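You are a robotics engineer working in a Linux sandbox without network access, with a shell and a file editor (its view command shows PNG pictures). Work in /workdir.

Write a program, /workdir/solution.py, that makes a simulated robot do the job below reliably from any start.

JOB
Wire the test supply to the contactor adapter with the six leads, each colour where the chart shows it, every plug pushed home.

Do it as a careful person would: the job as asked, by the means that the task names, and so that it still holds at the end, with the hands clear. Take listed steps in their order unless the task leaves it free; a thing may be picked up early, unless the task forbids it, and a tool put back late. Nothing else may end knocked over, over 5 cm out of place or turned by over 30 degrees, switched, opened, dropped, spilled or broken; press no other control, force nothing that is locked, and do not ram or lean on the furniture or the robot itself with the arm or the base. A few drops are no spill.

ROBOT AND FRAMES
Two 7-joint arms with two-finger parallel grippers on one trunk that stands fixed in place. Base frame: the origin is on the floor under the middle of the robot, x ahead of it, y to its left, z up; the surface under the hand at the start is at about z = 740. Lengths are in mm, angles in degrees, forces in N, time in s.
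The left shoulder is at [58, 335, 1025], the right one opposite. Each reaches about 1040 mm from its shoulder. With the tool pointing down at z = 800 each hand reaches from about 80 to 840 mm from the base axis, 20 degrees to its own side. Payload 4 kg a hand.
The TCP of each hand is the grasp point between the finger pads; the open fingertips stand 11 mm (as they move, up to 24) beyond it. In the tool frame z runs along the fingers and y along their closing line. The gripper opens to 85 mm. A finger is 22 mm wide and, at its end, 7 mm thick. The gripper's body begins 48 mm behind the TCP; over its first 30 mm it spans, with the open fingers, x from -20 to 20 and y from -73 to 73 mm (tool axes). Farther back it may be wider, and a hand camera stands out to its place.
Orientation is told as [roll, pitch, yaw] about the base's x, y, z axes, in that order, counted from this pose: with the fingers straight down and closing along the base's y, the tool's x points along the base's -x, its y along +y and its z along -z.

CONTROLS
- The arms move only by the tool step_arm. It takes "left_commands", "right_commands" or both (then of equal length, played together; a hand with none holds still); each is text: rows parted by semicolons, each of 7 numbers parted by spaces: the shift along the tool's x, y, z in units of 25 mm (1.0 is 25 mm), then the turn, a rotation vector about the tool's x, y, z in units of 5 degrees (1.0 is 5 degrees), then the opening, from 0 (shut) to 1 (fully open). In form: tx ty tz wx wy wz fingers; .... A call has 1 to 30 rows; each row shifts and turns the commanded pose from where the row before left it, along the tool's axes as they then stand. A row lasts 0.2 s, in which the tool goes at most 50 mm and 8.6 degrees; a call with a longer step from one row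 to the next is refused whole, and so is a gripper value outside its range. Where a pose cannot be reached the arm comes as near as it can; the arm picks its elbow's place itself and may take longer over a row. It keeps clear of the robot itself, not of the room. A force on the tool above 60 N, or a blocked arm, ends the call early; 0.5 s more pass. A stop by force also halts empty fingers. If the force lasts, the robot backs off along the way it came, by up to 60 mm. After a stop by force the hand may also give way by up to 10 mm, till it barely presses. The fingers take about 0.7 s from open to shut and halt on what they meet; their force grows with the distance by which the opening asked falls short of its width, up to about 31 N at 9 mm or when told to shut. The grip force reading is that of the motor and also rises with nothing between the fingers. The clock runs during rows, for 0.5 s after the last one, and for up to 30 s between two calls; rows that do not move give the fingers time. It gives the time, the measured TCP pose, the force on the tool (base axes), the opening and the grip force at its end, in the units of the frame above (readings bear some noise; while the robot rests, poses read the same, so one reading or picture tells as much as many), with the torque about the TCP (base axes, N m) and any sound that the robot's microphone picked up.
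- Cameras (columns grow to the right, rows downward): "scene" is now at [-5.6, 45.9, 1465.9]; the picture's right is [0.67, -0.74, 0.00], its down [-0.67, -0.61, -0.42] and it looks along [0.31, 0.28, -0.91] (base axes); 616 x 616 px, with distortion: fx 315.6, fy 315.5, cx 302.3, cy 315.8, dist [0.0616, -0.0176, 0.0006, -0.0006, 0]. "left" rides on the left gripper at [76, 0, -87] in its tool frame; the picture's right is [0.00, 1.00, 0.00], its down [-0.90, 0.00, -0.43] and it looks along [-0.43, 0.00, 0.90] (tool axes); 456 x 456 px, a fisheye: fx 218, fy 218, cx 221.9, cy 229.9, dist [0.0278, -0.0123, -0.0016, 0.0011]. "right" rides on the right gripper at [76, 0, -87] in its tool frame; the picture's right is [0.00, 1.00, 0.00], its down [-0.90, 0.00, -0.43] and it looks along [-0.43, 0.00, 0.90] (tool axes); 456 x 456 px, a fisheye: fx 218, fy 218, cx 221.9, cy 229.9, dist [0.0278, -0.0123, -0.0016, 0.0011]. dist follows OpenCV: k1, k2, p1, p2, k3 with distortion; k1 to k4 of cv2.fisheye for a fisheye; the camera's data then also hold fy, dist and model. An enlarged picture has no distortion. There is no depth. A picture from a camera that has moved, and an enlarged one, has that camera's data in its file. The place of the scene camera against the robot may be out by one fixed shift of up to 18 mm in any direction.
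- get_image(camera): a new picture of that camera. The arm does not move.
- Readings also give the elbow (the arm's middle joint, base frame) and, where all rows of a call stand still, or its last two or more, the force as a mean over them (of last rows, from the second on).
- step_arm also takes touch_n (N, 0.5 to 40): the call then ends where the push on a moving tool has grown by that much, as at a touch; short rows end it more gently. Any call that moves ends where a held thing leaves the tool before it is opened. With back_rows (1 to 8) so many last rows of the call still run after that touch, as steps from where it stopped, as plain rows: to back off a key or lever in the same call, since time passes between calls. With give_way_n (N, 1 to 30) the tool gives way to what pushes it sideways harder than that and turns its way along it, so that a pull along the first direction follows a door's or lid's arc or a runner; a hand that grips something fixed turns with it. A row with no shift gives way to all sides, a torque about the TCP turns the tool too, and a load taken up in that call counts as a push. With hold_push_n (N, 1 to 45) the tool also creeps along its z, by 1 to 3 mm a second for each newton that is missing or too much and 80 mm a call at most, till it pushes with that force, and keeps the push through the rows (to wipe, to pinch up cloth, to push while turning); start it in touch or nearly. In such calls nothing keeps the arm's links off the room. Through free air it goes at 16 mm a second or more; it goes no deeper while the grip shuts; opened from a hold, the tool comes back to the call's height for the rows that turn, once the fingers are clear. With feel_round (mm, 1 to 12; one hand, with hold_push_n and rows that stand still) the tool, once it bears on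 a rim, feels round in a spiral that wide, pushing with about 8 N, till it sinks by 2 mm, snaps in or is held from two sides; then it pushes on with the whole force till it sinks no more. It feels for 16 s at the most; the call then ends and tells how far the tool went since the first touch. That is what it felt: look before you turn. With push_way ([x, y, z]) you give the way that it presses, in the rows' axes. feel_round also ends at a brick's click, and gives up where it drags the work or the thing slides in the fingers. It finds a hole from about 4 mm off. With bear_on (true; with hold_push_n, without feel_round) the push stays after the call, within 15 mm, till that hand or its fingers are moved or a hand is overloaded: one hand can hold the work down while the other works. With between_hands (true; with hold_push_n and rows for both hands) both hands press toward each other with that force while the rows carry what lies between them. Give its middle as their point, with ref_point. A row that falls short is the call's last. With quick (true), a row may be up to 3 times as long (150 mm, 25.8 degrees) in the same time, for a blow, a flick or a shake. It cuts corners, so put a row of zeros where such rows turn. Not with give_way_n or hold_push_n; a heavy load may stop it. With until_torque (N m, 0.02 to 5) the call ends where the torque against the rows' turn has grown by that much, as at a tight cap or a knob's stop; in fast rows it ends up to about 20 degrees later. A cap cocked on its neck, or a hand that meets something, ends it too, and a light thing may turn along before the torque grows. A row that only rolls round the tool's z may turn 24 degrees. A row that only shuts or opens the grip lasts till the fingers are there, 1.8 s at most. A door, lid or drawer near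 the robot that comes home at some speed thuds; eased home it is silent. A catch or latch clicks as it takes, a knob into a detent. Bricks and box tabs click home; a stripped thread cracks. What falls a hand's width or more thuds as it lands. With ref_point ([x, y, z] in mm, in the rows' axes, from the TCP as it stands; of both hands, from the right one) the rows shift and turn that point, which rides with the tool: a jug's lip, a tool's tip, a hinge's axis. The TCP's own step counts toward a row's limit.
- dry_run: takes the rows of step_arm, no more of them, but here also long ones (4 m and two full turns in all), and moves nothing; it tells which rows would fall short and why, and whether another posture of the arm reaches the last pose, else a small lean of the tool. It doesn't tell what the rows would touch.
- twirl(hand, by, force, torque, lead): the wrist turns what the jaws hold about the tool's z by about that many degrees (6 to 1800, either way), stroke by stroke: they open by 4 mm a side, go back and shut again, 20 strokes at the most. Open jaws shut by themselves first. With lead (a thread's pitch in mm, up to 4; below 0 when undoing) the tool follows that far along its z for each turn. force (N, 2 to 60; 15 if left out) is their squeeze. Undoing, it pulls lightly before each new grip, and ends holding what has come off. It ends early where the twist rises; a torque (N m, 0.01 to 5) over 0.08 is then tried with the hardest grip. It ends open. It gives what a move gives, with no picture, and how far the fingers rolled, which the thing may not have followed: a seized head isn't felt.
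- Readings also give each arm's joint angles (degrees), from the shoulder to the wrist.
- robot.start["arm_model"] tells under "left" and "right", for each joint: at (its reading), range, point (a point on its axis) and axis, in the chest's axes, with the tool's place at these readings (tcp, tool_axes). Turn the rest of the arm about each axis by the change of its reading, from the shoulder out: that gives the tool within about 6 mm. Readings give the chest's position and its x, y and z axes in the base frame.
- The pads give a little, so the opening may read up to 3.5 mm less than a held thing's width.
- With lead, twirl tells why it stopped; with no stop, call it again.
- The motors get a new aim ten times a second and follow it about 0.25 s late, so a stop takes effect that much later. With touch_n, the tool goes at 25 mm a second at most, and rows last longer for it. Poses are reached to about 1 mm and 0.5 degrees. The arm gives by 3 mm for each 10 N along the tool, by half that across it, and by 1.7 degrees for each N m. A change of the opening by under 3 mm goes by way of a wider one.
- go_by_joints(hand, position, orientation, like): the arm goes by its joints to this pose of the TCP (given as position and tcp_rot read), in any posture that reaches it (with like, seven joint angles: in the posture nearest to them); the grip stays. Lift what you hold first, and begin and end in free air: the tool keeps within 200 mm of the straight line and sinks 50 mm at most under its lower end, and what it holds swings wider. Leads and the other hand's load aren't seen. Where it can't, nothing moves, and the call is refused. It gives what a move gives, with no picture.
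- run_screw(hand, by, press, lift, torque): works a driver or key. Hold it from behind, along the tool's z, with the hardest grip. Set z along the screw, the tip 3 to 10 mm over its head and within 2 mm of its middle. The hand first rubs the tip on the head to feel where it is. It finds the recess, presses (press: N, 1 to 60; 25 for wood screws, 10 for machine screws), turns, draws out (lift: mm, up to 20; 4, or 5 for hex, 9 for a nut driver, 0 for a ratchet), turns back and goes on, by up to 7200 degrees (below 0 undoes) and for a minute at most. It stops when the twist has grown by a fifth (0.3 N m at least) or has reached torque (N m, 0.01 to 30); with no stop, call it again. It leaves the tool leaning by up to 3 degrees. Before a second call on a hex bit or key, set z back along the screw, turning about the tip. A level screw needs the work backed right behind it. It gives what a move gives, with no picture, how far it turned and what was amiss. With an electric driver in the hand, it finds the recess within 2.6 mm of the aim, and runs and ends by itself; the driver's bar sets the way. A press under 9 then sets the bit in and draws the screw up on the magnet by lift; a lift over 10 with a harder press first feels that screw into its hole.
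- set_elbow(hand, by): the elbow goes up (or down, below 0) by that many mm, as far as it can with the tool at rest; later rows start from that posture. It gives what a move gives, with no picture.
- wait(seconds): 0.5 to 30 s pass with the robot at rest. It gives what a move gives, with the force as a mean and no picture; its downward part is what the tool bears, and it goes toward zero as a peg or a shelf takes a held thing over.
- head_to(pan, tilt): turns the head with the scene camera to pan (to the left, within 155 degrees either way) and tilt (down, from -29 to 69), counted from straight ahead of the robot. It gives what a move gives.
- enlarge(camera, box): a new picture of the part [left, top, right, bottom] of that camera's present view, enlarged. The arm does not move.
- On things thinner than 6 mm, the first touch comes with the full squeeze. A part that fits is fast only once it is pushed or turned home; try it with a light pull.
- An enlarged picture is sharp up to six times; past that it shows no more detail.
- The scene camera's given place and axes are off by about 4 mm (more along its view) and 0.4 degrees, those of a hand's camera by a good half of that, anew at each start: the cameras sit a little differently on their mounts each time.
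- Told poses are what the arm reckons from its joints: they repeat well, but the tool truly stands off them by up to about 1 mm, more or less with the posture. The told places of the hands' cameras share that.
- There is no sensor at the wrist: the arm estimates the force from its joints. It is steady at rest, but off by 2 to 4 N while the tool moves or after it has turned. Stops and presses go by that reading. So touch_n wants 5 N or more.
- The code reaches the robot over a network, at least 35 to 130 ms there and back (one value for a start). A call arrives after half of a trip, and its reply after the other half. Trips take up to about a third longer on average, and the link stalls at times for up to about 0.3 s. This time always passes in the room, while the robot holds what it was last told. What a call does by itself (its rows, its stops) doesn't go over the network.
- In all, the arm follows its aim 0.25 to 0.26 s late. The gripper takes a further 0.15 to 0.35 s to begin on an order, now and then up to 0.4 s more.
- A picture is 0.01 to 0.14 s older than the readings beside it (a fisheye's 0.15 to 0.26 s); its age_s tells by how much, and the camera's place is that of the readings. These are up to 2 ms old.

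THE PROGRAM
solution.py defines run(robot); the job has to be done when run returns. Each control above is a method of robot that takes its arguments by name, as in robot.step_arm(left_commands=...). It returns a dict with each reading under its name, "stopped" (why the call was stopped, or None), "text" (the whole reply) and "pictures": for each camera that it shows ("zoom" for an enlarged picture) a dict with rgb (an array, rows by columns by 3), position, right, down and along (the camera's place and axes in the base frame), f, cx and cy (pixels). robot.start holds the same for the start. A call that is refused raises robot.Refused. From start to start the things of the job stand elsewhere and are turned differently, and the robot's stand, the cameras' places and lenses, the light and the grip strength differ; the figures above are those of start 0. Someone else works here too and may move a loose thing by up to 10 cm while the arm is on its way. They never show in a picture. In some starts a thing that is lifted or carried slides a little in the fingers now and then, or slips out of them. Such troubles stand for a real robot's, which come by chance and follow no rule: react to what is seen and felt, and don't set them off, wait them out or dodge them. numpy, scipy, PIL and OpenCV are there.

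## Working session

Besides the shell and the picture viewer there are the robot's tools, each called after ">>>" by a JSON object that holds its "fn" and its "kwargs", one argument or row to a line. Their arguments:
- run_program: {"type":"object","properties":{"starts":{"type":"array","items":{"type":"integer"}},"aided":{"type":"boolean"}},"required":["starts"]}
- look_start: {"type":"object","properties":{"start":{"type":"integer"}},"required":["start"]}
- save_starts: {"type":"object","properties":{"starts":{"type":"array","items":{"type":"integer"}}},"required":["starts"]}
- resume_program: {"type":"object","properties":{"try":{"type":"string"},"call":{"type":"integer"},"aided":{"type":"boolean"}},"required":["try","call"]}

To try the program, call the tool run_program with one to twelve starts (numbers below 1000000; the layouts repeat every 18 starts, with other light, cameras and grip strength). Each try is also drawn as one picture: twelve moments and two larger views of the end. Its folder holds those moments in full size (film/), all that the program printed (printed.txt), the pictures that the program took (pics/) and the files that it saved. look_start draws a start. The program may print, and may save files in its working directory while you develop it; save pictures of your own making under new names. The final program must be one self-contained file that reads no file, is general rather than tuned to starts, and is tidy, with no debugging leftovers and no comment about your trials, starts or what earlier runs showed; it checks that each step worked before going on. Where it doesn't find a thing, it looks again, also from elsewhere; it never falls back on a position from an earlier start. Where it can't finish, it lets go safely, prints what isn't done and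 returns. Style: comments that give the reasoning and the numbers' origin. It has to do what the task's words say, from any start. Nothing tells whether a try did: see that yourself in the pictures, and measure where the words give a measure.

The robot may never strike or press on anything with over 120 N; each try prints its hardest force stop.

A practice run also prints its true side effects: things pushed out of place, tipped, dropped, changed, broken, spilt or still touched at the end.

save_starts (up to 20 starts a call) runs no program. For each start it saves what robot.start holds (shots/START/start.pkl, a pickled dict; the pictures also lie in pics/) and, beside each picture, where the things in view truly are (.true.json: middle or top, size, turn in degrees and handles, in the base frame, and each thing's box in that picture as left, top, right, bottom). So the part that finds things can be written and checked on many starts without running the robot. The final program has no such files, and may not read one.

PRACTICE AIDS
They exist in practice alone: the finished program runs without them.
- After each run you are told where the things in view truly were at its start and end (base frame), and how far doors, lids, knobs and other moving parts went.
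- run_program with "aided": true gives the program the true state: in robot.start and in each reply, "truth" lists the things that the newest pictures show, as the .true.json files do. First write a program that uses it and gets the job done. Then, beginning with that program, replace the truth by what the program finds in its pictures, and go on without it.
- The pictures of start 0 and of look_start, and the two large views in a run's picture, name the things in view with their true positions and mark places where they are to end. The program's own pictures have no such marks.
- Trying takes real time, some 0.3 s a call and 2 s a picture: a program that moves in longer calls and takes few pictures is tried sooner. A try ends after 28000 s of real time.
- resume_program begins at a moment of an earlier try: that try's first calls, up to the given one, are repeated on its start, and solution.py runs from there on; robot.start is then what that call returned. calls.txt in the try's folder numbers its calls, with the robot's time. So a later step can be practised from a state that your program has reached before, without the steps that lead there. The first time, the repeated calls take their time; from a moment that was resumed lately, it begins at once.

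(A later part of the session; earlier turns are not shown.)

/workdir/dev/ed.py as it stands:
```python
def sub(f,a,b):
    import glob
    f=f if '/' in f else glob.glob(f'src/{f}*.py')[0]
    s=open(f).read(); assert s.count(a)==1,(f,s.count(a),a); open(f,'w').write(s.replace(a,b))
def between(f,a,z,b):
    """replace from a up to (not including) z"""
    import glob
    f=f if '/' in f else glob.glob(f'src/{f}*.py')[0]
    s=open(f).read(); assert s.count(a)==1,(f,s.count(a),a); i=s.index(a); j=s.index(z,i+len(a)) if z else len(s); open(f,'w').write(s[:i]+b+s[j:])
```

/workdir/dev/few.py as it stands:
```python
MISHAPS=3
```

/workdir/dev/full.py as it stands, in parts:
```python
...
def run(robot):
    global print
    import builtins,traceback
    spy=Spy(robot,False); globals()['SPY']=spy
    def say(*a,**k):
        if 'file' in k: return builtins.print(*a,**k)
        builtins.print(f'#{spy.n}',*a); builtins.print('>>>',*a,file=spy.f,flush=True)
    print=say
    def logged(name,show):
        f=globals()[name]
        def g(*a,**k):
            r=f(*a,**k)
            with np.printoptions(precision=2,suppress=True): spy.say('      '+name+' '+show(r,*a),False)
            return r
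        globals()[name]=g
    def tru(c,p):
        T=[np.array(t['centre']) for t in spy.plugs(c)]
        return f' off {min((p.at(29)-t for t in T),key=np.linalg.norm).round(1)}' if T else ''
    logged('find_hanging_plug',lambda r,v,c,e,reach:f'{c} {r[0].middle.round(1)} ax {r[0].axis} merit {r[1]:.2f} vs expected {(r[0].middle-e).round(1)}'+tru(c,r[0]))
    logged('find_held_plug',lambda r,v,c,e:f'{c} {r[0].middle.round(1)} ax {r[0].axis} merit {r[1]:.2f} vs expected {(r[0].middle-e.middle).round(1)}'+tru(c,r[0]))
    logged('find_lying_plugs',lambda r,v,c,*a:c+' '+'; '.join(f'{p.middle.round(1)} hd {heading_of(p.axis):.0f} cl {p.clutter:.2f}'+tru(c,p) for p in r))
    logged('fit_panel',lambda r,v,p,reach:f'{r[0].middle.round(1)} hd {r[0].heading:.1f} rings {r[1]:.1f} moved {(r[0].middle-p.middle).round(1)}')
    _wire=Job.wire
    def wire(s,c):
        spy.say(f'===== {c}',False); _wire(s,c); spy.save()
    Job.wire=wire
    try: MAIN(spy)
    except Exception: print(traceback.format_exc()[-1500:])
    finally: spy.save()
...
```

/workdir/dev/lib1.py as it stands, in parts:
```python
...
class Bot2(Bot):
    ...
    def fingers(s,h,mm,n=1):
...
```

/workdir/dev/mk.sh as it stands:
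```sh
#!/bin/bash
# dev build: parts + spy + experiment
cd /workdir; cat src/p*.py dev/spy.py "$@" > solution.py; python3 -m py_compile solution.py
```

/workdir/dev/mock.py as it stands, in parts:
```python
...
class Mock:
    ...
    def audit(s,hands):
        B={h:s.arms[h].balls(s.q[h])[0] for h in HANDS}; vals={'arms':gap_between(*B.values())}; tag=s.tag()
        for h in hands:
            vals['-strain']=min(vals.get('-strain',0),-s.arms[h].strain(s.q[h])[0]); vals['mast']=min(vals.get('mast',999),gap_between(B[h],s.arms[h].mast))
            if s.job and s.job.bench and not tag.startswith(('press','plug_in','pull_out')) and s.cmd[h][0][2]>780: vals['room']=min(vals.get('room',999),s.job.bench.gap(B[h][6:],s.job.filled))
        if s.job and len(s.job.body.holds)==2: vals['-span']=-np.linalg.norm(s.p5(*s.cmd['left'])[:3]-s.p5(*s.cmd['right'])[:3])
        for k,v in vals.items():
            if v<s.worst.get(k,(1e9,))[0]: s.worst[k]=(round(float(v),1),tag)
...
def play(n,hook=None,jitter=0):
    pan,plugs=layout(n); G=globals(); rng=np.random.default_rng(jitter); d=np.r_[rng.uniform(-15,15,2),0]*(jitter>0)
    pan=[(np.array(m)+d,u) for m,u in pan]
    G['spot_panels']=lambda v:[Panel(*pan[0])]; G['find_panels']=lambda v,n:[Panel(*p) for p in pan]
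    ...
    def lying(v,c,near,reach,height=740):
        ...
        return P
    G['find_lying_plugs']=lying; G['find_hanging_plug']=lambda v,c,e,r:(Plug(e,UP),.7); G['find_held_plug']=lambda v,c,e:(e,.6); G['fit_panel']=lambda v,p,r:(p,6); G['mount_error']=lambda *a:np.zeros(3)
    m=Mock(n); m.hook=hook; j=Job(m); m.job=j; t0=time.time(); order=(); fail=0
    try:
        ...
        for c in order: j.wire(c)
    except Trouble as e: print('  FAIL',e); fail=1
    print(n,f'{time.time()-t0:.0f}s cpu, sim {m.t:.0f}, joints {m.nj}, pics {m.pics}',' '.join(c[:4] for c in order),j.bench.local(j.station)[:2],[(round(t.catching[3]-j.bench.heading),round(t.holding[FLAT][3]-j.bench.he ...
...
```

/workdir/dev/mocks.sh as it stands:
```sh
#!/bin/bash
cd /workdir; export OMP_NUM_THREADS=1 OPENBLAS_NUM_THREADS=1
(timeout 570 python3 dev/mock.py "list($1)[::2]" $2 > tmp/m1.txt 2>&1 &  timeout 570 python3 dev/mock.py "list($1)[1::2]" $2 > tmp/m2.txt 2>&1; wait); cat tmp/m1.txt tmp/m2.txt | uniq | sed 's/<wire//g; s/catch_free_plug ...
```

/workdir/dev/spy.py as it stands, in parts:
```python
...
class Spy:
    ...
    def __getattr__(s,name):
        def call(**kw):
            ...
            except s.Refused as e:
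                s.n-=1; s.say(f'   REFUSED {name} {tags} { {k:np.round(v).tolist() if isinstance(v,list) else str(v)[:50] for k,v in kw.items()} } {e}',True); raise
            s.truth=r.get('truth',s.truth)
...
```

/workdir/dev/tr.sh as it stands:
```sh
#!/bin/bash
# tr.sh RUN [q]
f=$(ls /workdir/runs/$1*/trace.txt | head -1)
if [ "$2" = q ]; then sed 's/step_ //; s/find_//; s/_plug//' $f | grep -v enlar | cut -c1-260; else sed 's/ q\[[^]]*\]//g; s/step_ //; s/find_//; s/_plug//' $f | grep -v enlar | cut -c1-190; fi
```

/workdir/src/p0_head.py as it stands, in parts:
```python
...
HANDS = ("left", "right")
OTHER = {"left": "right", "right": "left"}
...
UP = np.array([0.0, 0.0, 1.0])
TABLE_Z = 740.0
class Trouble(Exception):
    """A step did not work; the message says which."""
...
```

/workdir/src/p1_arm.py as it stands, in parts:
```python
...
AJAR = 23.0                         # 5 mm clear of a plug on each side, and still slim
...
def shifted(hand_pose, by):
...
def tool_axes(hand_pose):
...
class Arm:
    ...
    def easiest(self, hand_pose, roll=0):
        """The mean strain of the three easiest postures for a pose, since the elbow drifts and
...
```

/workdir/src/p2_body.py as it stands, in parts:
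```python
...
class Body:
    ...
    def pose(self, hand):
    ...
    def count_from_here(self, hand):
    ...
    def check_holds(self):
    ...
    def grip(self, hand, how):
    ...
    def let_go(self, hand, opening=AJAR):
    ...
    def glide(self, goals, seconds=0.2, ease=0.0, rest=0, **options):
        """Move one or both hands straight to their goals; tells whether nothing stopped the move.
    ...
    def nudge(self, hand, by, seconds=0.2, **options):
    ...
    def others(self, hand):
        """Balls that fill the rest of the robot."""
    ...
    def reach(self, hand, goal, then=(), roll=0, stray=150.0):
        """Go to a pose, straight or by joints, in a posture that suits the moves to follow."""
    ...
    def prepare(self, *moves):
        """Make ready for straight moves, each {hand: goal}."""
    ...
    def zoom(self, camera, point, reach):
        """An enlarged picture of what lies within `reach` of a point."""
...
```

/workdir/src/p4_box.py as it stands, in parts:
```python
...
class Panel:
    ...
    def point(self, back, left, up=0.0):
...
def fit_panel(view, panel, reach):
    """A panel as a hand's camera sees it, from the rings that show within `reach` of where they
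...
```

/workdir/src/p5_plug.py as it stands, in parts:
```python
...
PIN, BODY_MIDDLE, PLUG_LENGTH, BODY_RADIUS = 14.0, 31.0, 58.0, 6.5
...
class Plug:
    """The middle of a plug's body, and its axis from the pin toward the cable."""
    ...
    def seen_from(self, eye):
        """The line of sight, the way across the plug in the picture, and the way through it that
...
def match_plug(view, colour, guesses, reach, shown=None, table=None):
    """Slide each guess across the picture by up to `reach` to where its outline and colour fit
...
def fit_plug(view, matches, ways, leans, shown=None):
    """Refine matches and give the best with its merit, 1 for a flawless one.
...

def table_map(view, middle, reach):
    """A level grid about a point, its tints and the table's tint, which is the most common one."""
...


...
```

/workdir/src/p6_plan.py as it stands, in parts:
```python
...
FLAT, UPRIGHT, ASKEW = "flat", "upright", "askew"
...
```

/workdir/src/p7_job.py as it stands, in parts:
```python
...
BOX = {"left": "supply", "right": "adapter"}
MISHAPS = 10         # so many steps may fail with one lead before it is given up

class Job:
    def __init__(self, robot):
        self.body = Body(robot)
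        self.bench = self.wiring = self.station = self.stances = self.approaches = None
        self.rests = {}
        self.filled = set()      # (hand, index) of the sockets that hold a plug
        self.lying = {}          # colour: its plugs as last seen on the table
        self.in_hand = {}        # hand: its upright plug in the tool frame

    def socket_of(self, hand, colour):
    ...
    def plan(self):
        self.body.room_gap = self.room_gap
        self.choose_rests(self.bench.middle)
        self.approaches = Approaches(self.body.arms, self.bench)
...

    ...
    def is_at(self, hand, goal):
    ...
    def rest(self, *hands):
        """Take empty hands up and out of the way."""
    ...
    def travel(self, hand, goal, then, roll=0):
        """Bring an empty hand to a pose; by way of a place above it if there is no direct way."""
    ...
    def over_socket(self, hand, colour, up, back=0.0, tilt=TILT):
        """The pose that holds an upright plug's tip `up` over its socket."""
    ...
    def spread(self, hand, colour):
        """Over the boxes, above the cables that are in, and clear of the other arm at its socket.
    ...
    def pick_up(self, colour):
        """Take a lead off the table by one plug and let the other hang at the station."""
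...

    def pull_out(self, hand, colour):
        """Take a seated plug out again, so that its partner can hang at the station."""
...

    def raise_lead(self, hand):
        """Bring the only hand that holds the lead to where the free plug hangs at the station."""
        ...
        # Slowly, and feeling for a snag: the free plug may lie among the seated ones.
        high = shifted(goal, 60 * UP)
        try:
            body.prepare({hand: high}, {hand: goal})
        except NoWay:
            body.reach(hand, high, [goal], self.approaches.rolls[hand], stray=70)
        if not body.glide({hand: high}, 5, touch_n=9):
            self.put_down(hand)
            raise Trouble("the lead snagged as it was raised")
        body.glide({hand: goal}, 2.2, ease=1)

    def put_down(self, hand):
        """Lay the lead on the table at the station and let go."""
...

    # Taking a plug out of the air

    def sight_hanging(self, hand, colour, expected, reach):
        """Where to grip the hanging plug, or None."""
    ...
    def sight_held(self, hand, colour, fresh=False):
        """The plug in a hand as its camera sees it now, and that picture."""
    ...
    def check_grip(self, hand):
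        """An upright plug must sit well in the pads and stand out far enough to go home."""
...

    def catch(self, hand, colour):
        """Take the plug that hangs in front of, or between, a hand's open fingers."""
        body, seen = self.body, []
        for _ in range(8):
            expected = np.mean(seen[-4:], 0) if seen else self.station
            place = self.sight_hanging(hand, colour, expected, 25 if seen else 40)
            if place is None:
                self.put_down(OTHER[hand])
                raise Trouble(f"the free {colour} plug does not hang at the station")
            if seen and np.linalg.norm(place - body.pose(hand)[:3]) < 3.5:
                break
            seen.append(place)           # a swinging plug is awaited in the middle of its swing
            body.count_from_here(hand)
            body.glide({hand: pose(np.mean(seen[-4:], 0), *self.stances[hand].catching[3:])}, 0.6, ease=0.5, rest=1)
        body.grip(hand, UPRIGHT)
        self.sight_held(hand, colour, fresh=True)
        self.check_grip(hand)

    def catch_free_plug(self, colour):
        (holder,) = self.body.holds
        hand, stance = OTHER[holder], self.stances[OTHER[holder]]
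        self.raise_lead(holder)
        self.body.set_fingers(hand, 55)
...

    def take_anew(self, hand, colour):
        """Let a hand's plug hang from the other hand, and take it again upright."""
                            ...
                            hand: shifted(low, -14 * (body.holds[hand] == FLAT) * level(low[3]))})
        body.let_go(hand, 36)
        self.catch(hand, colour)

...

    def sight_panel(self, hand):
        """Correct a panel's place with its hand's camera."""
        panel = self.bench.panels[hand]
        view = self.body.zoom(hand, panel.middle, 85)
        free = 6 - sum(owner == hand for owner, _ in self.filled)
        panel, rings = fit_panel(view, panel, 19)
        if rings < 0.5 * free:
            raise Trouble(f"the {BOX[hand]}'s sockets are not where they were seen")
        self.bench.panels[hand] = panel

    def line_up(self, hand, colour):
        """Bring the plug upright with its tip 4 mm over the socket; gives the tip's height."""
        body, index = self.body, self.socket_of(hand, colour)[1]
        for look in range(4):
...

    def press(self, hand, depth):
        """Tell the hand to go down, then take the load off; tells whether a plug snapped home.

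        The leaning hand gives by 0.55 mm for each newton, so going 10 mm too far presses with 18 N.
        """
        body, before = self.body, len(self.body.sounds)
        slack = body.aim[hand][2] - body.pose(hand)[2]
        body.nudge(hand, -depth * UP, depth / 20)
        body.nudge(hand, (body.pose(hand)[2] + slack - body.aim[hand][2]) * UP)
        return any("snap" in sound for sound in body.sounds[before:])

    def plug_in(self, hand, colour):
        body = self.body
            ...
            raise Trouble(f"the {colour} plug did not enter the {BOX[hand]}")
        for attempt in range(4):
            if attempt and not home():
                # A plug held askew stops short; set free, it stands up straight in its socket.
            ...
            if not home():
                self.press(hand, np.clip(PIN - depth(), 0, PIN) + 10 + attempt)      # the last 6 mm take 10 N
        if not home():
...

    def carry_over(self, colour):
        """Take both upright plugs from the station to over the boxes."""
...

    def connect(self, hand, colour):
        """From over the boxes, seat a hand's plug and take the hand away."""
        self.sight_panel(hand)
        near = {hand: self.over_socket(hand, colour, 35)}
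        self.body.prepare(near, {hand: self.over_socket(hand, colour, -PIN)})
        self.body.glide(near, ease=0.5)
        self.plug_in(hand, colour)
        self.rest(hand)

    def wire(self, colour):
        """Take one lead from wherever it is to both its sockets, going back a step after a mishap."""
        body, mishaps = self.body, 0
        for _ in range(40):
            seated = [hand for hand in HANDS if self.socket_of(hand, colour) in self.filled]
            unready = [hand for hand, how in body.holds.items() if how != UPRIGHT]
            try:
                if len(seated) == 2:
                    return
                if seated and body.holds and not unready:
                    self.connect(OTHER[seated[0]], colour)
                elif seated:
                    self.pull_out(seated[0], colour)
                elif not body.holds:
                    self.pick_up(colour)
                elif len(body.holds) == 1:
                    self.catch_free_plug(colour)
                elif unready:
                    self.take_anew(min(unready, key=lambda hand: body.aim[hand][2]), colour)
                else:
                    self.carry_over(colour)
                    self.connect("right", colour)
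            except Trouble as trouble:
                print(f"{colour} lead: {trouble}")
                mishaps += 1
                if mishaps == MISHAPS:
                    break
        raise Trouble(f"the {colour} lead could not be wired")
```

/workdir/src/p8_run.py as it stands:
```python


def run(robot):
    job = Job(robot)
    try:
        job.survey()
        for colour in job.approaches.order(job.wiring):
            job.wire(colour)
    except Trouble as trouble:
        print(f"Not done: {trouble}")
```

```bash
cd /workdir && python3 - <<'E'
exec(open('dev/ed.py').read())
sub('p5','''def table_map(''','''def plug_rise(view, colour, socket):
    """How far a plug stands above its seat in a socket, or None if it is not there."""
    seated = Plug(socket + (BODY_MIDDLE - PIN) * UP, UP)
    sight, across, _ = seated.seen_from(view.place)
    matches = match_plug(view, colour, [seated], 12)
    if matches[0][0] < 0.17:         # a plug behind cables still scores 0.3, an empty socket under 0.1
        return None
    plug, _ = fit_plug(view, matches, np.array([across, UP]), 0.02 * np.array([across]))
    return np.linalg.solve(np.column_stack([sight, across, UP]), plug.middle - seated.middle)[2]


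def table_map(''')
sub('p7','''        self.rests = {}
''','''        self.rests = {}
        self.surveyed = {}       # hand: its panel as the scene camera, with its own error, sees it
        self.sighted = set()     # the hands that have measured their panel from close by
''')
sub('p7','''        self.body.room_gap = self.room_gap
''','''        self.surveyed = dict(self.bench.panels)
        self.body.room_gap = self.room_gap
''')
between('p7','    def pull_out(','    def raise_lead(','''    def grip_seated(self, hand, colour):
        """Take hold of a plug in its socket; gives how far it stood above its seat."""
        body, socket = self.body, self.socket_of(hand, colour)
        body.opening[hand] = AJAR
        seat = self.over_socket(hand, colour, -PIN)
        self.travel(hand, self.over_socket(hand, colour, 70, 70), [seat], self.approaches.rolls[hand])
        body.glide({hand: self.over_socket(hand, colour, 25, 30)}, 0.8, rest=1)
        place = self.bench.panels[hand].sockets[socket[1]]
        rise = plug_rise(body.zoom(hand, place + 20 * UP, 55), colour, place)
        if rise is None:
            self.filled.discard(socket)
            raise Trouble(f"the {colour} plug is no longer in the {BOX[hand]}")
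        body.count_from_here(hand)
        body.glide({hand: shifted(seat, max(rise, 0) * UP)}, 1.0)
        body.grip(hand, UPRIGHT)
        return max(rise, 0)

    def pull_out(self, hand, colour):
        """Take a seated plug out again, so that its partner can hang at the station."""
        body = self.body
        for holder in list(body.holds):
            body.glide({holder: self.spread(holder, colour)}, 1.0)
        self.rest(*(h for h in HANDS if h not in body.holds))
        self.grip_seated(hand, colour)
        self.filled.discard(self.socket_of(hand, colour))
        body.nudge(hand, 50 * UP, 1.2, rest=2)
        self.sight_held(hand, colour, fresh=True)
        body.glide({hand: self.spread(hand, colour)}, 1.0)

''')
between('p7','    def put_down(','    # Taking a plug out of the air','''    def put_down(self):
        """Lay the lead on the table under the station and let go."""
        body = self.body
        *lower, hand = sorted(body.holds, key=lambda h: body.aim[h][2])
        for other in lower:
            body.let_go(other)
        above = self.stances[hand].abreast
        try:
            self.rest(OTHER[hand])
            body.reach(hand, above, stray=60)
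        finally:             # even from the wrong place, the lead is lowered rather than dropped
            if hand in body.holds:
                body.nudge(hand, (TABLE_Z + 45 - body.aim[hand][2]) * UP, touch_n=8)
                body.let_go(hand, 40)
                body.nudge(hand, 100 * UP, 1.0)

''')
sub('p7','''            self.put_down(hand)
''','''            self.put_down()
''')
between('p7','    def catch(self','    def catch_free_plug(','''    def catch(self, hand, colour):
        """Take the plug that hangs in front of, or between, a hand's open fingers."""
        body, stance, seen = self.body, self.stances[hand], []
        for _ in range(9):
            expected = np.mean(seen[-3:], 0) if seen else self.station
            place = self.sight_hanging(hand, colour, expected, 25 if seen else 40)
            if place is None:
                if self.is_at(hand, stance.watching):
                    raise Trouble(f"the free {colour} plug does not hang at the station")
                body.opening[hand], seen = 70, []        # a finger may hide it
                body.glide({hand: stance.watching}, 1.0, rest=3)
                continue
            if seen and np.linalg.norm(place - body.pose(hand)[:3]) < 3.5:
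                break
            seen.append(place)           # a swinging plug is awaited in the middle of its swing
            body.count_from_here(hand)
            body.glide({hand: pose(np.mean(seen[-3:], 0), *stance.catching[3:])}, 0.6, ease=0.5, rest=1)
        body.grip(hand, UPRIGHT)
        self.sight_held(hand, colour, fresh=True)
        self.check_grip(hand)

''')
sub('p7','body.let_go(hand, 36)','body.let_go(hand, 48)')
between('p7','    def sight_panel(','    def line_up(','''    def sight_panel(self, hand):
        """Correct a panel's place with its hand's camera."""
        panel = self.bench.panels[hand]
        free = 6 - sum(owner == hand for owner, _ in self.filled)
        # With few sockets free the search stays under half their spacing, lest one be taken for the next.
        panel, rings = fit_panel(self.body.zoom(hand, panel.middle, 95), panel, 34 if free == 6 else 19)
        if rings >= 0.5 * free:
            self.bench.panels[hand] = panel
            self.sighted.add(hand)
        elif free == 6:
            raise Trouble(f"the {BOX[hand]}'s sockets are not where they were seen")

''')
between('p7','    def plug_in(','    def carry_over(','''    def find_hole(self, hand, colour):
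        """Get the pin a few mm into its socket; gives the hand's height with the tip on the rim."""
        body = self.body
        for _ in range(3):
            height = self.line_up(hand, colour)
            rim = body.pose(hand)[2] - height
            self.press(hand, height + 6)         # the first 8 mm take 3 N; a pin that missed stays on the rim
            if rim - body.pose(hand)[2] < 2.8:
                body.play({hand: np.zeros((3, 6))}, hold_push_n=14, feel_round=4,
                          push_way=(-UP @ body.told[hand][1]).tolist())
                body.count_from_here(hand)
                body.check_holds()
            if rim - body.pose(hand)[2] >= 2.8:
                return rim
            body.nudge(hand, 10 * UP, rest=1)
        body.holds[hand] = ASKEW
        self.sighted.discard(hand)
        raise Trouble(f"the {colour} plug did not enter the {BOX[hand]}")

    def plug_in(self, hand, colour):
        body, before = self.body, len(self.body.sounds)

        def home():
            return any("snap" in sound for sound in body.sounds[before:])

        try:
            rim = self.find_hole(hand, colour)
            for attempt in range(4):
                if attempt and not home():
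                    # A plug held askew stops short; set free, it stands up straight in its socket.
                    body.let_go(hand)
                    body.grip(hand, UPRIGHT)
                if not home():       # the last 6 mm take 10 N
                    self.press(hand, np.clip(PIN - rim + body.pose(hand)[2], 0, PIN) + 10 + attempt)
            if not home():
                body.holds[hand] = ASKEW
                raise Trouble(f"the {colour} plug did not snap home in the {BOX[hand]}")
        except Trouble:
            if hand in body.holds:
                body.nudge(hand, 40 * UP, 1.0)
            elif home():
                self.filled.add(self.socket_of(hand, colour))
            raise
        self.filled.add(self.socket_of(hand, colour))
        self.leave_plug(hand)

    def leave_plug(self, hand):
        self.body.let_go(hand)
        self.body.nudge(hand, -45 * tool_axes(self.body.aim[hand])[:, 2], 0.6)
        self.rest(hand)

''')
between('p7','    def press(','    def find_hole(','''    def press(self, hand, depth):
        """Tell the hand to go down, then take the load off.

        The leaning hand gives by 0.55 mm for each newton, so going 10 mm too far presses with 18 N.
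        """
        body = self.body
        slack = body.aim[hand][2] - body.pose(hand)[2]
        body.nudge(hand, -depth * UP, depth / 20)
        body.nudge(hand, (body.pose(hand)[2] + slack - body.aim[hand][2]) * UP)

''')
between('p7','    def connect(',None,'''    def connect(self, hand, colour):
        """From over the boxes, seat a hand's plug and take the hand away."""
        if hand not in self.sighted:
            self.sight_panel(hand)
        near = {hand: self.over_socket(hand, colour, 35)}
        self.body.prepare(near, {hand: self.over_socket(hand, colour, -PIN)})
        self.body.glide(near, ease=0.5)
        self.plug_in(hand, colour)

    # The whole job

    def next_step(self, colour):
        """Whatever brings a lead nearer to its sockets from the state that it is in."""
        body = self.body
        seated = [hand for hand in HANDS if self.socket_of(hand, colour) in self.filled]
        unready = [hand for hand, how in body.holds.items() if how != UPRIGHT]
        if seated and body.holds and not unready:
            self.connect(OTHER[seated[0]], colour)
        elif seated:
            self.pull_out(seated[0], colour)
        elif not body.holds:
            self.pick_up(colour)
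        elif len(body.holds) == 1:
            self.catch_free_plug(colour)
        elif unready:
            self.take_anew(min(unready, key=lambda hand: body.aim[hand][2]), colour)
        else:
            self.carry_over(colour)
            self.connect("right", colour)

    def is_wired(self, colour):
        return all(self.socket_of(hand, colour) in self.filled for hand in HANDS)

    def wire(self, colour):
        """Take one lead from wherever it is to both its sockets; it ends with empty hands."""
        body, mishaps, stuck = self.body, 0, 0
        for _ in range(5 * MISHAPS):
            if self.is_wired(colour) or mishaps == MISHAPS:
                break
            holds = dict(body.holds)
            # A step that has failed twice without changing anything will not work from here.
            worked = attempt(self.put_down) if stuck >= 2 and holds else attempt(self.next_step, colour)
            mishaps += not worked
            stuck = 0 if worked or holds != body.holds else stuck + 1
        if body.holds and not attempt(self.put_down):
            for hand in list(body.holds):
                body.let_go(hand)

    def doubtful_plugs(self):
        """The sockets whose plug the scene camera misses, or sees higher than the others.  It measures
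        that to about 0.8 mm."""
        attempt(self.rest, *HANDS)
        view = self.body.zoom("scene", self.bench.point(0, 0, 15), 160)
        rises = {(hand, index): plug_rise(view, self.wiring[hand][index], self.surveyed[hand].sockets[index])
                 for hand, index in self.filled}
        usual = np.median([0, *(rise for rise in rises.values() if rise is not None)])
        return {socket for socket, rise in rises.items() if rise is None or rise > usual + 2}

    def push_home(self, hand, index):
        """Press a plug once more."""
        rise = self.grip_seated(hand, self.wiring[hand][index])
        try:
            self.press(hand, rise + 11)
        finally:
            self.leave_plug(hand)

    def wire_all(self):
        """Wire and inspect, up to three times over; gives the sockets that are not in order."""
        order = self.approaches.order(self.wiring)
        for last in (False, False, True):
            for colour in order:
                self.wire(colour)
            doubtful = self.doubtful_plugs()
            faults = doubtful | set(itertools.product(HANDS, range(6))) - self.filled
            if last or not faults:
                return sorted(faults)
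            for socket in sorted(doubtful):
                attempt(self.push_home, *socket)


''')
sub('p7','''class Job:
''','''def attempt(step, *arguments):
    """Run a step; tells whether it worked, and prints why not."""
    try:
        step(*arguments)
    except Trouble as trouble:
        print(f"Setback: {trouble}.")
        return False
    return True


class Job:
''')
sub('p7','''            for attempt in range(4):
                if attempt and not home():''','''            for again in range(4):
                if again and not home():''')
sub('p7','+ 10 + attempt)','+ 10 + again)')
open('src/p8_run.py','w').write('''def run(robot):
    job = Job(robot)
    if not attempt(job.survey):
        print("Not done: no lead is wired.")
        return
    faults = job.wire_all()
    for hand, index in faults:
        print(f"Not done: the {job.wiring[hand][index]} plug is not seen home in the {BOX[hand]}.")
    if not faults:
        print("All twelve plugs snapped home and stand where the chart shows them.")
''')
sub('dev/mock.py',"    except Trouble as e: print('  FAIL',e); fail=1","        if len(j.filled)<12: raise Trouble('unfinished')\n    except Trouble as e: print('  FAIL',e); fail=1")
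sub('dev/mock.py',"G['fit_panel']=","G['plug_rise']=lambda *a:0.; G['fit_panel']=")
sub('dev/mock.py',"('press','plug_in','pull_out')","('press','plug_in','pull_out','find_hole','leave_plug','grip_seated','put_down')")
sub('dev/full.py',"    _wire=Job.wire","    logged('plug_rise',lambda r,v,c,s:f'{c} {r}')\n    _wire=Job.wire")
sub('dev/spy.py',"{e}',True); raise","{e}',False); raise")
E
cat > dev/mockslip.py <<'E'
__name__='x'
exec(open('dev/mock.py').read())
import builtins,collections
for n in eval(sys.argv[1]):
    rng=np.random.default_rng(n+100*int(sys.argv[2])); C=collections.Counter()
    def hook(m):
        H=list(m.job.body.holds) if m.job else []
        if H and rng.random()<0.004:
            h=rng.choice(H)
            if m.w[h]>9: m.w[h]=0.; return True
    def print(*a):
        if str(a[0]).startswith('Setback'): C['slip' if 'slipped' in a[0] else a[0][9:]]+=1
        else: builtins.print(*a)
    play(n,hook,int(sys.argv[2])); builtins.print('    ',dict(C))
E
dev/mocks.sh "range(18)" 3 | grep -v "cpu, sim"; export OMP_NUM_THREADS=1; (python3 dev/mockslip.py "[0,2,4,11,14,16]" 1 > tmp/m1.txt 2>&1 & python3 dev/mockslip.py "[1,3,9,12,13,17]" 1 > tmp/m2.txt 2>&1; wait); cat tmp/m1.txt tmp/m2.txt | cut -c1-330
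```

```text
     {-strain: (-7.5, leave_plug<plug_in<connect<next_step:grey)}
Setback: the right arm has no free way to its goal.
     {-strain: (-5.6, carry<take_anew<next_step:blue)}
     NOPREP carry<take_anew<next_step:blue 40 left [593.3 -74.5 993.  -55.   22. ]>[ 552.7 -133.2 1129.   -55.    18. ] q[  58.   42.   51.   68.  -48.   68. -132.] [1.5] right [ 473.9 -210.9  993.    -5.    22. ]>[ 562.8 -166.4  843.    -5.    40. ] q[-121.   -9. -136.  111.    2.   41.  158.] [39.6]
     NOWAY carry<take_anew<next_step:blue right from [ 473.9 -210.9  993.    -5.    22. ] to [ 562.8 -166.4  843.    -5.    40. ] q[-121.   -9. -136.  111.    2.   41.  158.] static [0.1] tracked 0.02795365315208492 straight 38.0 strain [39.6]
     {arms: (18.3, travel<cfp<next_step:red), -span: (-313.8, carry<take_anew<next_step:grey)}
     {arms: (23.7, travel<cfp<next_step:grey), -span: (-318.9, carry<take_anew<next_step:grey)}
     {arms: (21.2, rest<leave_plug<plug_in<connect<next_step:grey)}
     {-strain: (-8.8, withdraw<rest<leave_plug<plug_in<connect<next_step:grey)}
     {-span: (-319.9, carry<take_anew<next_step:grey)}
     {arms: (20.2, travel<cfp<next_step:blue)}
     {arms: (21.2, travel<cfp<next_step:black)}
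  FAIL unfinished
0 38s cpu, sim 758, joints 24, pics 117 blac brow grey red gree blue [-110. -100.] [(-60, -60), (30, 45)] [-1, 1]
     {'-strain': (-9.0, 'raise_lead<catch_free_plug<next_step<wire:blue'), 'mast': (9.2, 'put_down<wire:blue'), '-span': (-313.6, 'carry<take_anew<next_step<wire:blue')}
     NOPREP raise_lead<catch_free_plug<next_step<wire:blue 33 right [486.4 284.5 950.   10.   29. ]>[ 403.7  236.3 1129.    45.    18. ] q[ 83.  59.  57.  47. -28.  67. 141.] [36.5]
     NOWAY raise_lead<catch_free_plug<next_step<wire:blue right from [486.4 284.5 950.   10.   29. ] to [ 403.7  236.3 1189.    45.    18. ] q[ 83.  59.  57.  47. -28.  67. 141.] static [50.  1.] tracked None straight 32.8 strain [36.5]
     {'slip': 7, 'the right arm has no free way to its goal.': 4}
2 38s cpu, sim 824, joints 6, pics 117 blac grey red brow gree blue [-110.   -0.] [(-20, -20), (30, 30)] [-1, 1]
     {'arms': (5.9, 'press<plug_in<connect<next_step<wire:green'), 'room': (7.3, 'withdraw<rest<pick_up<next_step<wire:blue')}
     {'slip': 9}
4 30s cpu, sim 663, joints 6, pics 100 blac grey brow red gree blue [-110.   -0.] [(-20, -20), (30, 30)] [-1, 1]
     {'slip': 4}
11 34s cpu, sim 718, joints 9, pics 100 blac grey brow gree blue red [-110.   -0.] [(-20, -20), (20, 35)] [1, 1]
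     {'arms': (22.0, 'travel<catch_free_plug<next_step<wire:green')}
     {'slip': 6}
14 39s cpu, sim 896, joints 21, pics 130 blac grey brow red gree blue [-110.   -0.] [(-10, -25), (20, 35)] [1, 1]
     {'arms': (21.8, 'travel<catch_free_plug<next_step<wire:black')}
     {'slip': 10}
16 34s cpu, sim 808, joints 17, pics 118 blac grey brow red gree blue [-110.   -0.] [(-20, -20), (20, 35)] [1, 1]
     {'arms': (22.7, 'travel<catch_free_plug<next_step<wire:red')}
     {'slip': 8}
1 24s cpu, sim 527, joints 6, pics 88 blac grey brow red gree blue [-110.  -50.] [(-20, -20), (30, 45)] [-1, 1]
     {'arms': (23.6, 'rest<leave_plug<plug_in<connect<next_step<wire:grey')}
     {'slip': 1}
3 39s cpu, sim 813, joints 23, pics 124 blac brow grey red gree blue [-110. -100.] [(-70, -70), (20, 20)] [-1, 1]
     {'arms': (18.8, 'press<plug_in<connect<next_step<wire:green'), '-strain': (-7.3, 'leave_plug<plug_in<connect<next_step<wire:grey'), 'mast': (21.9, 'leave_plug<plug_in<connect<next_step<wire:blue'), 'room': (7.5, 'withdraw<rest<pick_up<next_step<wire:blue'), '-span': (-317.3, 'carry<take_anew<next_step<wire:red')}
     {'slip': 9}
9 43s cpu, sim 906, joints 25, pics 132 blac grey brow red gree blue [-110.   -0.] [(-30, -30), (20, 20)] [-1, 1]
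     {'arms': (22.6, 'travel<catch_free_plug<next_step<wire:brown'), '-strain': (-7.7, 'raise_lead<catch_free_plug<next_step<wire:red'), '-span': (-318.5, 'carry<take_anew<next_step<wire:red')}
     {'slip': 13}
12 34s cpu, sim 588, joints 12, pics 93 blac grey brow red gree blue [-110.  -50.] [(-20, -20), (20, 20)] [-1, 1]
     {'arms': (19.1, 'rest<raise_lead<catch_free_plug<next_step<wire:brown')}
     NOWAY rest<raise_lead<catch_free_plug<next_step<wire:brown right from [ 525.4 -173.8  921.2  -25.    38.5] to [ 303.1 -664.  1170.   126.5    0. ] q[  3.  34. -53. 114.  78.  66.  55.] static [0.] tracked 0.0020167207229460633 straight 1544.3 strain [1544.3]
     {'slip': 3}
13 38s cpu, sim 858, joints 6, pics 116 blac grey brow gree blue red [-110.   -0.] [(-20, -20), (20, 20)] [1, 1]
     {'arms': (22.7, 'travel<catch_free_plug<next_step<wire:blue')}
     {'slip': 9}
17 49s cpu, sim 1040, joints 15, pics 139 blac grey red brow gree blue [-110.  -50.] [(-10, -10), (40, 40)] [-1, 1]
     NOPREP raise_lead<catch_free_plug<next_step<wire:black 43 left [619.4 -51.8 989.2 -55.7  23.2]>[ 564.6 -104.7 1129.   -55.    18. ] q[  53.   43.   50.   68.  -50.   68. -127.] [43.2]
     NOWAY raise_lead<catch_free_plug<next_step<wire:black left from [619.4 -51.8 989.2 -55.7  23.2] to [ 564.6 -104.7 1189.   -55.    18. ] q[  53.   43.   50.   68.  -50.   68. -127.] static [50.   1.1] tracked None straight 43.2 strain [43.2]
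     {'slip': 11, 'the left arm has no free way to its goal.': 6}
```

```bash
cd /workdir && python3 - <<'E'
exec(open('dev/ed.py').read())
sub('p7','''        high = shifted(goal, 60 * UP)
''','''        roll = self.approaches.rolls[hand]
        high = next((p for p in (shifted(goal, up * UP) for up in (50, 35, 20))
                     if body.arms[hand].easiest(p, roll)[0] < 3), goal)
''')
sub('p7','body.reach(hand, high, [goal], self.approaches.rolls[hand], stray=70)','body.reach(hand, high, [goal], roll, stray=70)')
E
echo "MISHAPS=5" > dev/few.py; dev/mk.sh dev/full.py dev/few.py
```

```text
(no output)
```

>>> {"fn": "run_program", "kwargs": {
  "starts": [12],
  "aided": true
}}

```text
start 12: the program ran to its end; ended at 632 s after 394 calls; force stops 0; side effects: none; picture: runs/023_start12/film.png
truly, at the start (base frame, mm): red lead middle [604.0, 96.0, 744.0]; red plug middle [708.0, 57.0, 746.0], turned -121.0 degrees; red plug middle [686.0, 27.0, 746.0], turned -121.0 degrees; grey lead middle [542.0, 66.0, 746.0]; grey plug middle [614.0, -11.0, 746.0], turned -150.0 degrees; grey plug middle [583.0, -40.0, 746.0], turned -147.0 degrees; green lead middle [564.0, -23.0, 743.0]; green plug middle [626.0, -113.0, 746.0], turned -157.0 degrees; green plug middle [586.0, -131.0, 746.0], turned -157.0 degrees; brown lead middle [443.0, -68.0, 755.0]; brown plug middle [518.0, -144.0, 746.0], turned -140.0 degrees; brown plug middle [489.0, -165.0, 746.0], turned -122.0 degrees; blue lead middle [414.0, -176.0, 743.0]; blue plug middle [496.0, -248.0, 746.0], turned -139.0 degrees; blue plug middle [461.0, -275.0, 746.0], turned -144.0 degrees; black lead middle [300.0, -269.0, 743.0]
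truly, at the end (base frame, mm): red lead middle [641.0, -292.0, 863.0]; red plug middle [552.0, -306.0, 800.0], turned 13.0 degrees; red plug middle [660.0, -199.0, 800.0], turned 37.0 degrees; grey lead middle [700.0, -308.0, 866.0]; grey plug middle [695.0, -234.0, 800.0], turned -89.0 degrees; grey plug middle [617.0, -312.0, 800.0], turned 165.0 degrees; green lead middle [689.0, -240.0, 876.0]; green plug middle [690.0, -169.0, 800.0], turned -123.0 degrees; green plug middle [612.0, -247.0, 800.0], turned -169.0 degrees; brown lead middle [737.0, -265.0, 864.0]; brown plug middle [755.0, -175.0, 801.0], turned 170.0 degrees; brown plug middle [647.0, -282.0, 800.0], turned -47.0 degrees; blue lead middle [670.0, -232.0, 882.0]; blue plug middle [719.0, -140.0, 800.0], turned -102.0 degrees; blue plug middle [582.0, -277.0, 800.0], turned -161.0 degrees; black lead middle [684.0, -309.0, 863.0]
#393 All twelve plugs snapped home and stand where the chart shows them.
```

>>> {"fn": "run_program", "kwargs": {
  "starts": [3],
  "aided": true
}}

```text
start 3: the program ran to its end; ended at 461 s after 302 calls; force stops 0; side effects: none; picture: runs/024_start3/film.png
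truly, at the start (base frame, mm): red lead middle [229.0, 531.0, 743.0]; red plug middle [342.0, 544.0, 746.0], turned -96.0 degrees; red plug middle [329.0, 503.0, 746.0], turned -90.0 degrees; grey lead middle [227.0, 476.0, 743.0]; grey plug middle [334.0, 456.0, 746.0], turned -110.0 degrees; grey plug middle [318.0, 416.0, 746.0], turned -116.0 degrees; green lead middle [309.0, 361.0, 743.0]; green plug middle [417.0, 377.0, 746.0], turned -93.0 degrees; green plug middle [415.0, 333.0, 746.0], turned -93.0 degrees; brown lead middle [288.0, 282.0, 743.0]; brown plug middle [397.0, 286.0, 746.0], turned -100.0 degrees; brown plug middle [390.0, 242.0, 746.0], turned -100.0 degrees; blue lead middle [318.0, 136.0, 743.0]; blue plug middle [418.0, 179.0, 746.0], turned -77.0 degrees; blue plug middle [428.0, 136.0, 746.0], turned -78.0 degrees; black lead middle [317.0, 73.0, 743.0]
truly, at the end (base frame, mm): red lead middle [330.0, 435.0, 747.0]; red plug middle [326.0, 542.0, 747.0], turned -173.0 degrees; red plug middle [367.0, 530.0, 746.0], turned 150.0 degrees; grey lead middle [559.0, 284.0, 898.0]; grey plug middle [541.0, 327.0, 800.0], turned 1.0 degrees; grey plug middle [557.0, 216.0, 800.0], turned 177.0 degrees; green lead middle [309.0, 361.0, 743.0]; green plug middle [417.0, 377.0, 746.0], turned -93.0 degrees; green plug middle [415.0, 333.0, 746.0], turned -93.0 degrees; brown lead middle [288.0, 282.0, 743.0]; brown plug middle [397.0, 286.0, 746.0], turned -100.0 degrees; brown plug middle [390.0, 242.0, 746.0], turned -100.0 degrees; blue lead middle [318.0, 136.0, 743.0]; blue plug middle [418.0, 179.0, 746.0], turned -77.0 degrees; blue plug middle [428.0, 136.0, 746.0], turned -78.0 degrees; black lead middle [582.0, 276.0, 880.0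]
ck: the left arm has no free way to its goal.
#232 Setback: the left arm has no free way to its goal.
#234 Setback: the left arm has no free way to its goal.
#236 Setback: the left arm has no free way to its goal.
#238 Setback: the left arm has no free way to its goal.
#240 Setback: the left arm has no free way to its goal.
#242 Setback: the left arm has no free way to its goal.
#244 Setback: the left arm has no free way to its goal.
#246 Setback: the left arm has no free way to its goal.
#248 Setback: the left arm has no free way to its goal.
#250 Setback: the left arm has no free way to its goal.
#252 Setback: the left arm has no free way to its goal.
#254 Setback: the left arm has no free way to its goal.
#256 Setback: the left arm has no free way to its goal.
#258 Setback: the left arm has no free way to its goal.
#261 Setback: the left arm has no free way to its goal.
#263 Setback: the left arm has no free way to its goal.
#265 Setback: the left arm has no free way to its goal.
#267 Setback: the left arm has no free way to its goal.
#269 Setback: the left arm has no free way to its goal.
#271 Setback: the left arm has no free way to its goal.
#273 Setback: the left arm has no free way to its goal.
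#275 Setback: the left arm has no free way to its goal.
#277 Setback: the left arm has no free way to its goal.
#279 Setback: the left arm has no free way to its goal.
#281 Setback: the left arm has no free way to its goal.
#283 Setback: the left arm has no free way to its goal.
#285 Setback: the left arm has no free way to its goal.
#287 Setback: the left arm has no free way to its goal.
#289 Setback: the left arm has no free way to its goal.
#291 Setback: the left arm has no free way to its goal.
#293 Setback: the left arm has no free way to its goal.
#295 Setback: the left arm has no free way to its goal.
#297 Setback: the left arm has no free way to its goal.
#299 Setback: the left arm has no free way to its goal.
#301 Setback: the left arm has no free way to its goal.
#302 Not done: the brown plug is not seen home in the supply.
#302 Not done: the blue plug is not seen home in the supply.
#302 Not done: the green plug is not seen home in the supply.
#302 Not done: the red plug is not seen home in the supply.
#302 Not done: the brown plug is not seen home in the adapter.
#302 Not done: the green plug is not seen home in the adapter.
#302 Not done: the blue plug is not seen home in the adapter.
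#302 Not done: the red plug is not seen home in the adapter.
```

```bash
cd /workdir; ls -ld --time-style=full-iso runs/02[34]*; for r in 023 024; do tail -n 14 runs/$r*/trace.txt | grep '^#' | tail -1| cut -c1-60; done
```

```text
drwxr-xr-x 4 agent agent 4096 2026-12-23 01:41:06.032648969 +0000 runs/023_start12
drwxr-xr-x 4 agent agent 4096 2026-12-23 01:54:07.180673121 +0000 runs/024_start3
#393 [1319|632.0] enlar doubtful_plugs<wire_all pic97
#302 [648|461.1] enlar doubtful_plugs<wire_all pic39
```

```bash
cd /workdir && head -12 runs/024*/printed.txt; dev/tr.sh 024 q | grep -n -E "=====|>>>" | head -12; dev/tr.sh 024 q | sed -n '/===== red/,$p' | sed 's/ F\[[^]]*\]//g' | head -50
```

```text
#136 Setback: an arm fell short of its goal.
#141 Setback: the left arm has no free way to its goal.
#146 Setback: the left arm has no free way to its goal.
#151 Setback: the left arm has no free way to its goal.
#156 Setback: the left arm has no free way to its goal.
#161 Setback: the left arm has no free way to its goal.
#166 Setback: the left arm has no free way to its goal.
#171 Setback: the left arm has no free way to its goal.
#176 Setback: the left arm has no free way to its goal.
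#181 Setback: the left arm has no free way to its goal.
#186 Setback: the left arm has no free way to its goal.
#191 Setback: the left arm has no free way to its goal.
3:===== black
76:===== grey
148:>>> Setback: an arm fell short of its goal.
149:===== red
155:>>> Setback: the left arm has no free way to its goal.
161:>>> Setback: the left arm has no free way to its goal.
167:>>> Setback: the left arm has no free way to its goal.
173:>>> Setback: the left arm has no free way to its goal.
179:>>> Setback: the left arm has no free way to its goal.
180:===== brown
186:>>> Setback: the left arm has no free way to its goal.
192:>>> Setback: the left arm has no free way to its goal.
===== red
#137 [408|213.2] withdraw<rest | l [500.8,326.9,896.0] [-22,1] w23.0 q[-10,18,-14,123,-161,-17,-20]
#138 [409|214.4] withdraw<rest | l [460.1,396.5,896.4] [-23,1] w23.0 q[-35,16,-26,129,-168,-15,-2]
#139 [410|215.6] withdraw<rest | l [425.9,456.9,895.9] [-23,1] w23.0 q[-60,17,-39,130,-173,-16,15]
#140 [411|216.8] withdraw<rest | l [385.7,527.1,896.2] [-23,1] w23.0 q[-84,21,-50,129,-174,-19,31]
#141 [413|218.6] withdraw<rest | l [352.0,586.9,896.4] [-22,1] w23.0 q[-100,28,-59,125,-162,-25,31]
>>> Setback: the left arm has no free way to its goal.
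#142 [414|219.8] withdraw<rest | l [317.6,647.6,896.3] [-23,1] w23.0 q[-111,36,-65,119,-153,-33,32]
#143 [415|221.0] withdraw<rest | l [277.7,717.3,896.0] [-23,1] w23.0 q[-117,43,-66,109,-151,-41,41]
#144 [416|222.8] withdraw<rest | l [312.2,658.0,897.0] [-22,1] w23.0 q[-113,37,-66,117,-152,-34,33]
#145 [418|224.0] withdraw<rest | l [272.2,727.0,896.0] [-23,1] w23.0 q[-118,44,-66,108,-151,-42,42]
#146 [419|225.0] withdraw<rest | l [307.5,665.4,896.9] [-22,1] w23.0 q[-113,38,-66,116,-152,-35,34]
>>> Setback: the left arm has no free way to its goal.
#147 [421|227.0] withdraw<rest | l [273.5,726.6,896.8] [-22,1] w23.0 q[-118,44,-66,108,-150,-43,41]
#148 [422|228.9] withdraw<rest | l [311.4,657.7,896.7] [-22,1] w23.0 q[-113,37,-66,117,-152,-34,33]
#149 [424|230.7] withdraw<rest | l [278.2,717.5,896.9] [-22,1] w23.0 q[-117,43,-66,109,-150,-41,40]
#150 [425|232.1] withdraw<rest | l [317.5,647.8,896.5] [-22,1] w23.0 q[-111,36,-65,119,-152,-33,32]
#151 [426|233.1] withdraw<rest | l [282.4,709.2,896.5] [-23,1] w23.0 q[-117,42,-66,110,-151,-40,40]
>>> Setback: the left arm has no free way to its goal.
#152 [428|235.1] withdraw<rest | l [316.8,649.0,896.2] [-22,1] w23.0 q[-112,37,-66,118,-151,-33,31]
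#153 [430|237.1] withdraw<rest | l [278.4,717.8,896.1] [-22,1] w23.0 q[-117,43,-66,109,-150,-41,40]
#154 [431|238.8] withdraw<rest | l [312.0,657.4,896.4] [-22,1] w23.0 q[-113,38,-66,117,-151,-34,32]
#155 [432|240.8] withdraw<rest | l [273.7,726.2,896.1] [-22,1] w23.0 q[-118,44,-66,108,-150,-42,41]
#156 [433|241.8] withdraw<rest | l [307.8,665.1,896.6] [-22,1] w23.0 q[-113,38,-66,116,-151,-35,33]
>>> Setback: the left arm has no free way to its goal.
#157 [435|243.2] withdraw<rest | l [272.9,726.4,896.2] [-22,1] w23.0 q[-118,44,-66,108,-151,-42,42]
#158 [436|245.1] withdraw<rest | l [311.9,657.3,896.5] [-22,1] w23.0 q[-113,37,-66,118,-151,-34,32]
#159 [437|246.9] withdraw<rest | l [277.8,717.8,897.0] [-22,1] w23.0 q[-117,43,-66,109,-151,-41,41]
#160 [439|248.2] withdraw<rest | l [317.3,647.9,896.4] [-22,1] w23.0 q[-112,36,-66,119,-152,-33,31]
#161 [440|249.2] withdraw<rest | l [282.5,709.3,896.0] [-23,1] w23.0 q[-117,42,-66,110,-151,-40,40]
>>> Setback: the left arm has no free way to its goal.
===== brown
#162 [442|251.2] withdraw<rest | l [317.1,649.4,896.4] [-22,1] w23.0 q[-112,37,-66,118,-152,-33,31]
#163 [443|253.2] withdraw<rest | l [278.2,717.5,896.9] [-22,1] w23.0 q[-117,43,-67,109,-150,-42,40]
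#164 [445|254.9] withdraw<rest | l [312.5,656.4,896.8] [-22,1] w23.0 q[-112,37,-66,118,-152,-34,32]
#165 [446|256.1] withdraw<rest | l [272.7,727.2,896.5] [-23,1] w23.0 q[-118,44,-67,108,-150,-43,41]
#166 [447|257.2] withdraw<rest | l [306.9,665.5,896.0] [-22,1] w23.0 q[-113,38,-66,117,-152,-35,34]
>>> Setback: the left arm has no free way to its goal.
#167 [448|258.5] withdraw<rest | l [272.4,727.3,896.3] [-22,1] w23.0 q[-118,44,-66,108,-150,-43,41]
#168 [449|259.9] withdraw<rest | l [312.4,656.6,896.5] [-22,1] w23.0 q[-113,38,-66,118,-151,-34,32]
#169 [450|260.9] withdraw<rest | l [277.3,718.1,896.0] [-23,1] w23.0 q[-117,43,-66,109,-150,-42,40]
#170 [451|262.1] withdraw<rest | l [317.1,648.1,896.4] [-22,1] w23.0 q[-112,36,-66,119,-151,-33,30]
#171 [453|263.1] withdraw<rest | l [282.2,709.7,896.8] [-23,1] w23.0 q[-117,42,-66,110,-151,-40,40]
>>> Setback: the left arm has no free way to its goal.
#172 [454|264.3] withdraw<rest | l [316.8,648.0,896.0] [-22,1] w23.0 q[-112,36,-66,119,-151,-33,30]
#173 [455|265.6] withdraw<rest | l [277.5,718.3,896.3] [-22,1] w23.0 q[-117,43,-66,109,-150,-42,40]
#174 [456|266.7] withdraw<rest | l [311.9,656.8,896.3] [-22,1] w23.0 q[-113,37,-66,118,-151,-34,32]
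#175 [457|268.0] withdraw<rest | l [272.1,727.0,896.3] [-22,1] w23.0 q[-118,45,-67,108,-149,-43,41]
#176 [458|269.1] withdraw<rest | l [307.2,665.5,895.8] [-22,1] w23.0 q[-113,38,-66,116,-151,-35,33]
>>> Setback: the left arm has no free way to its goal.
```

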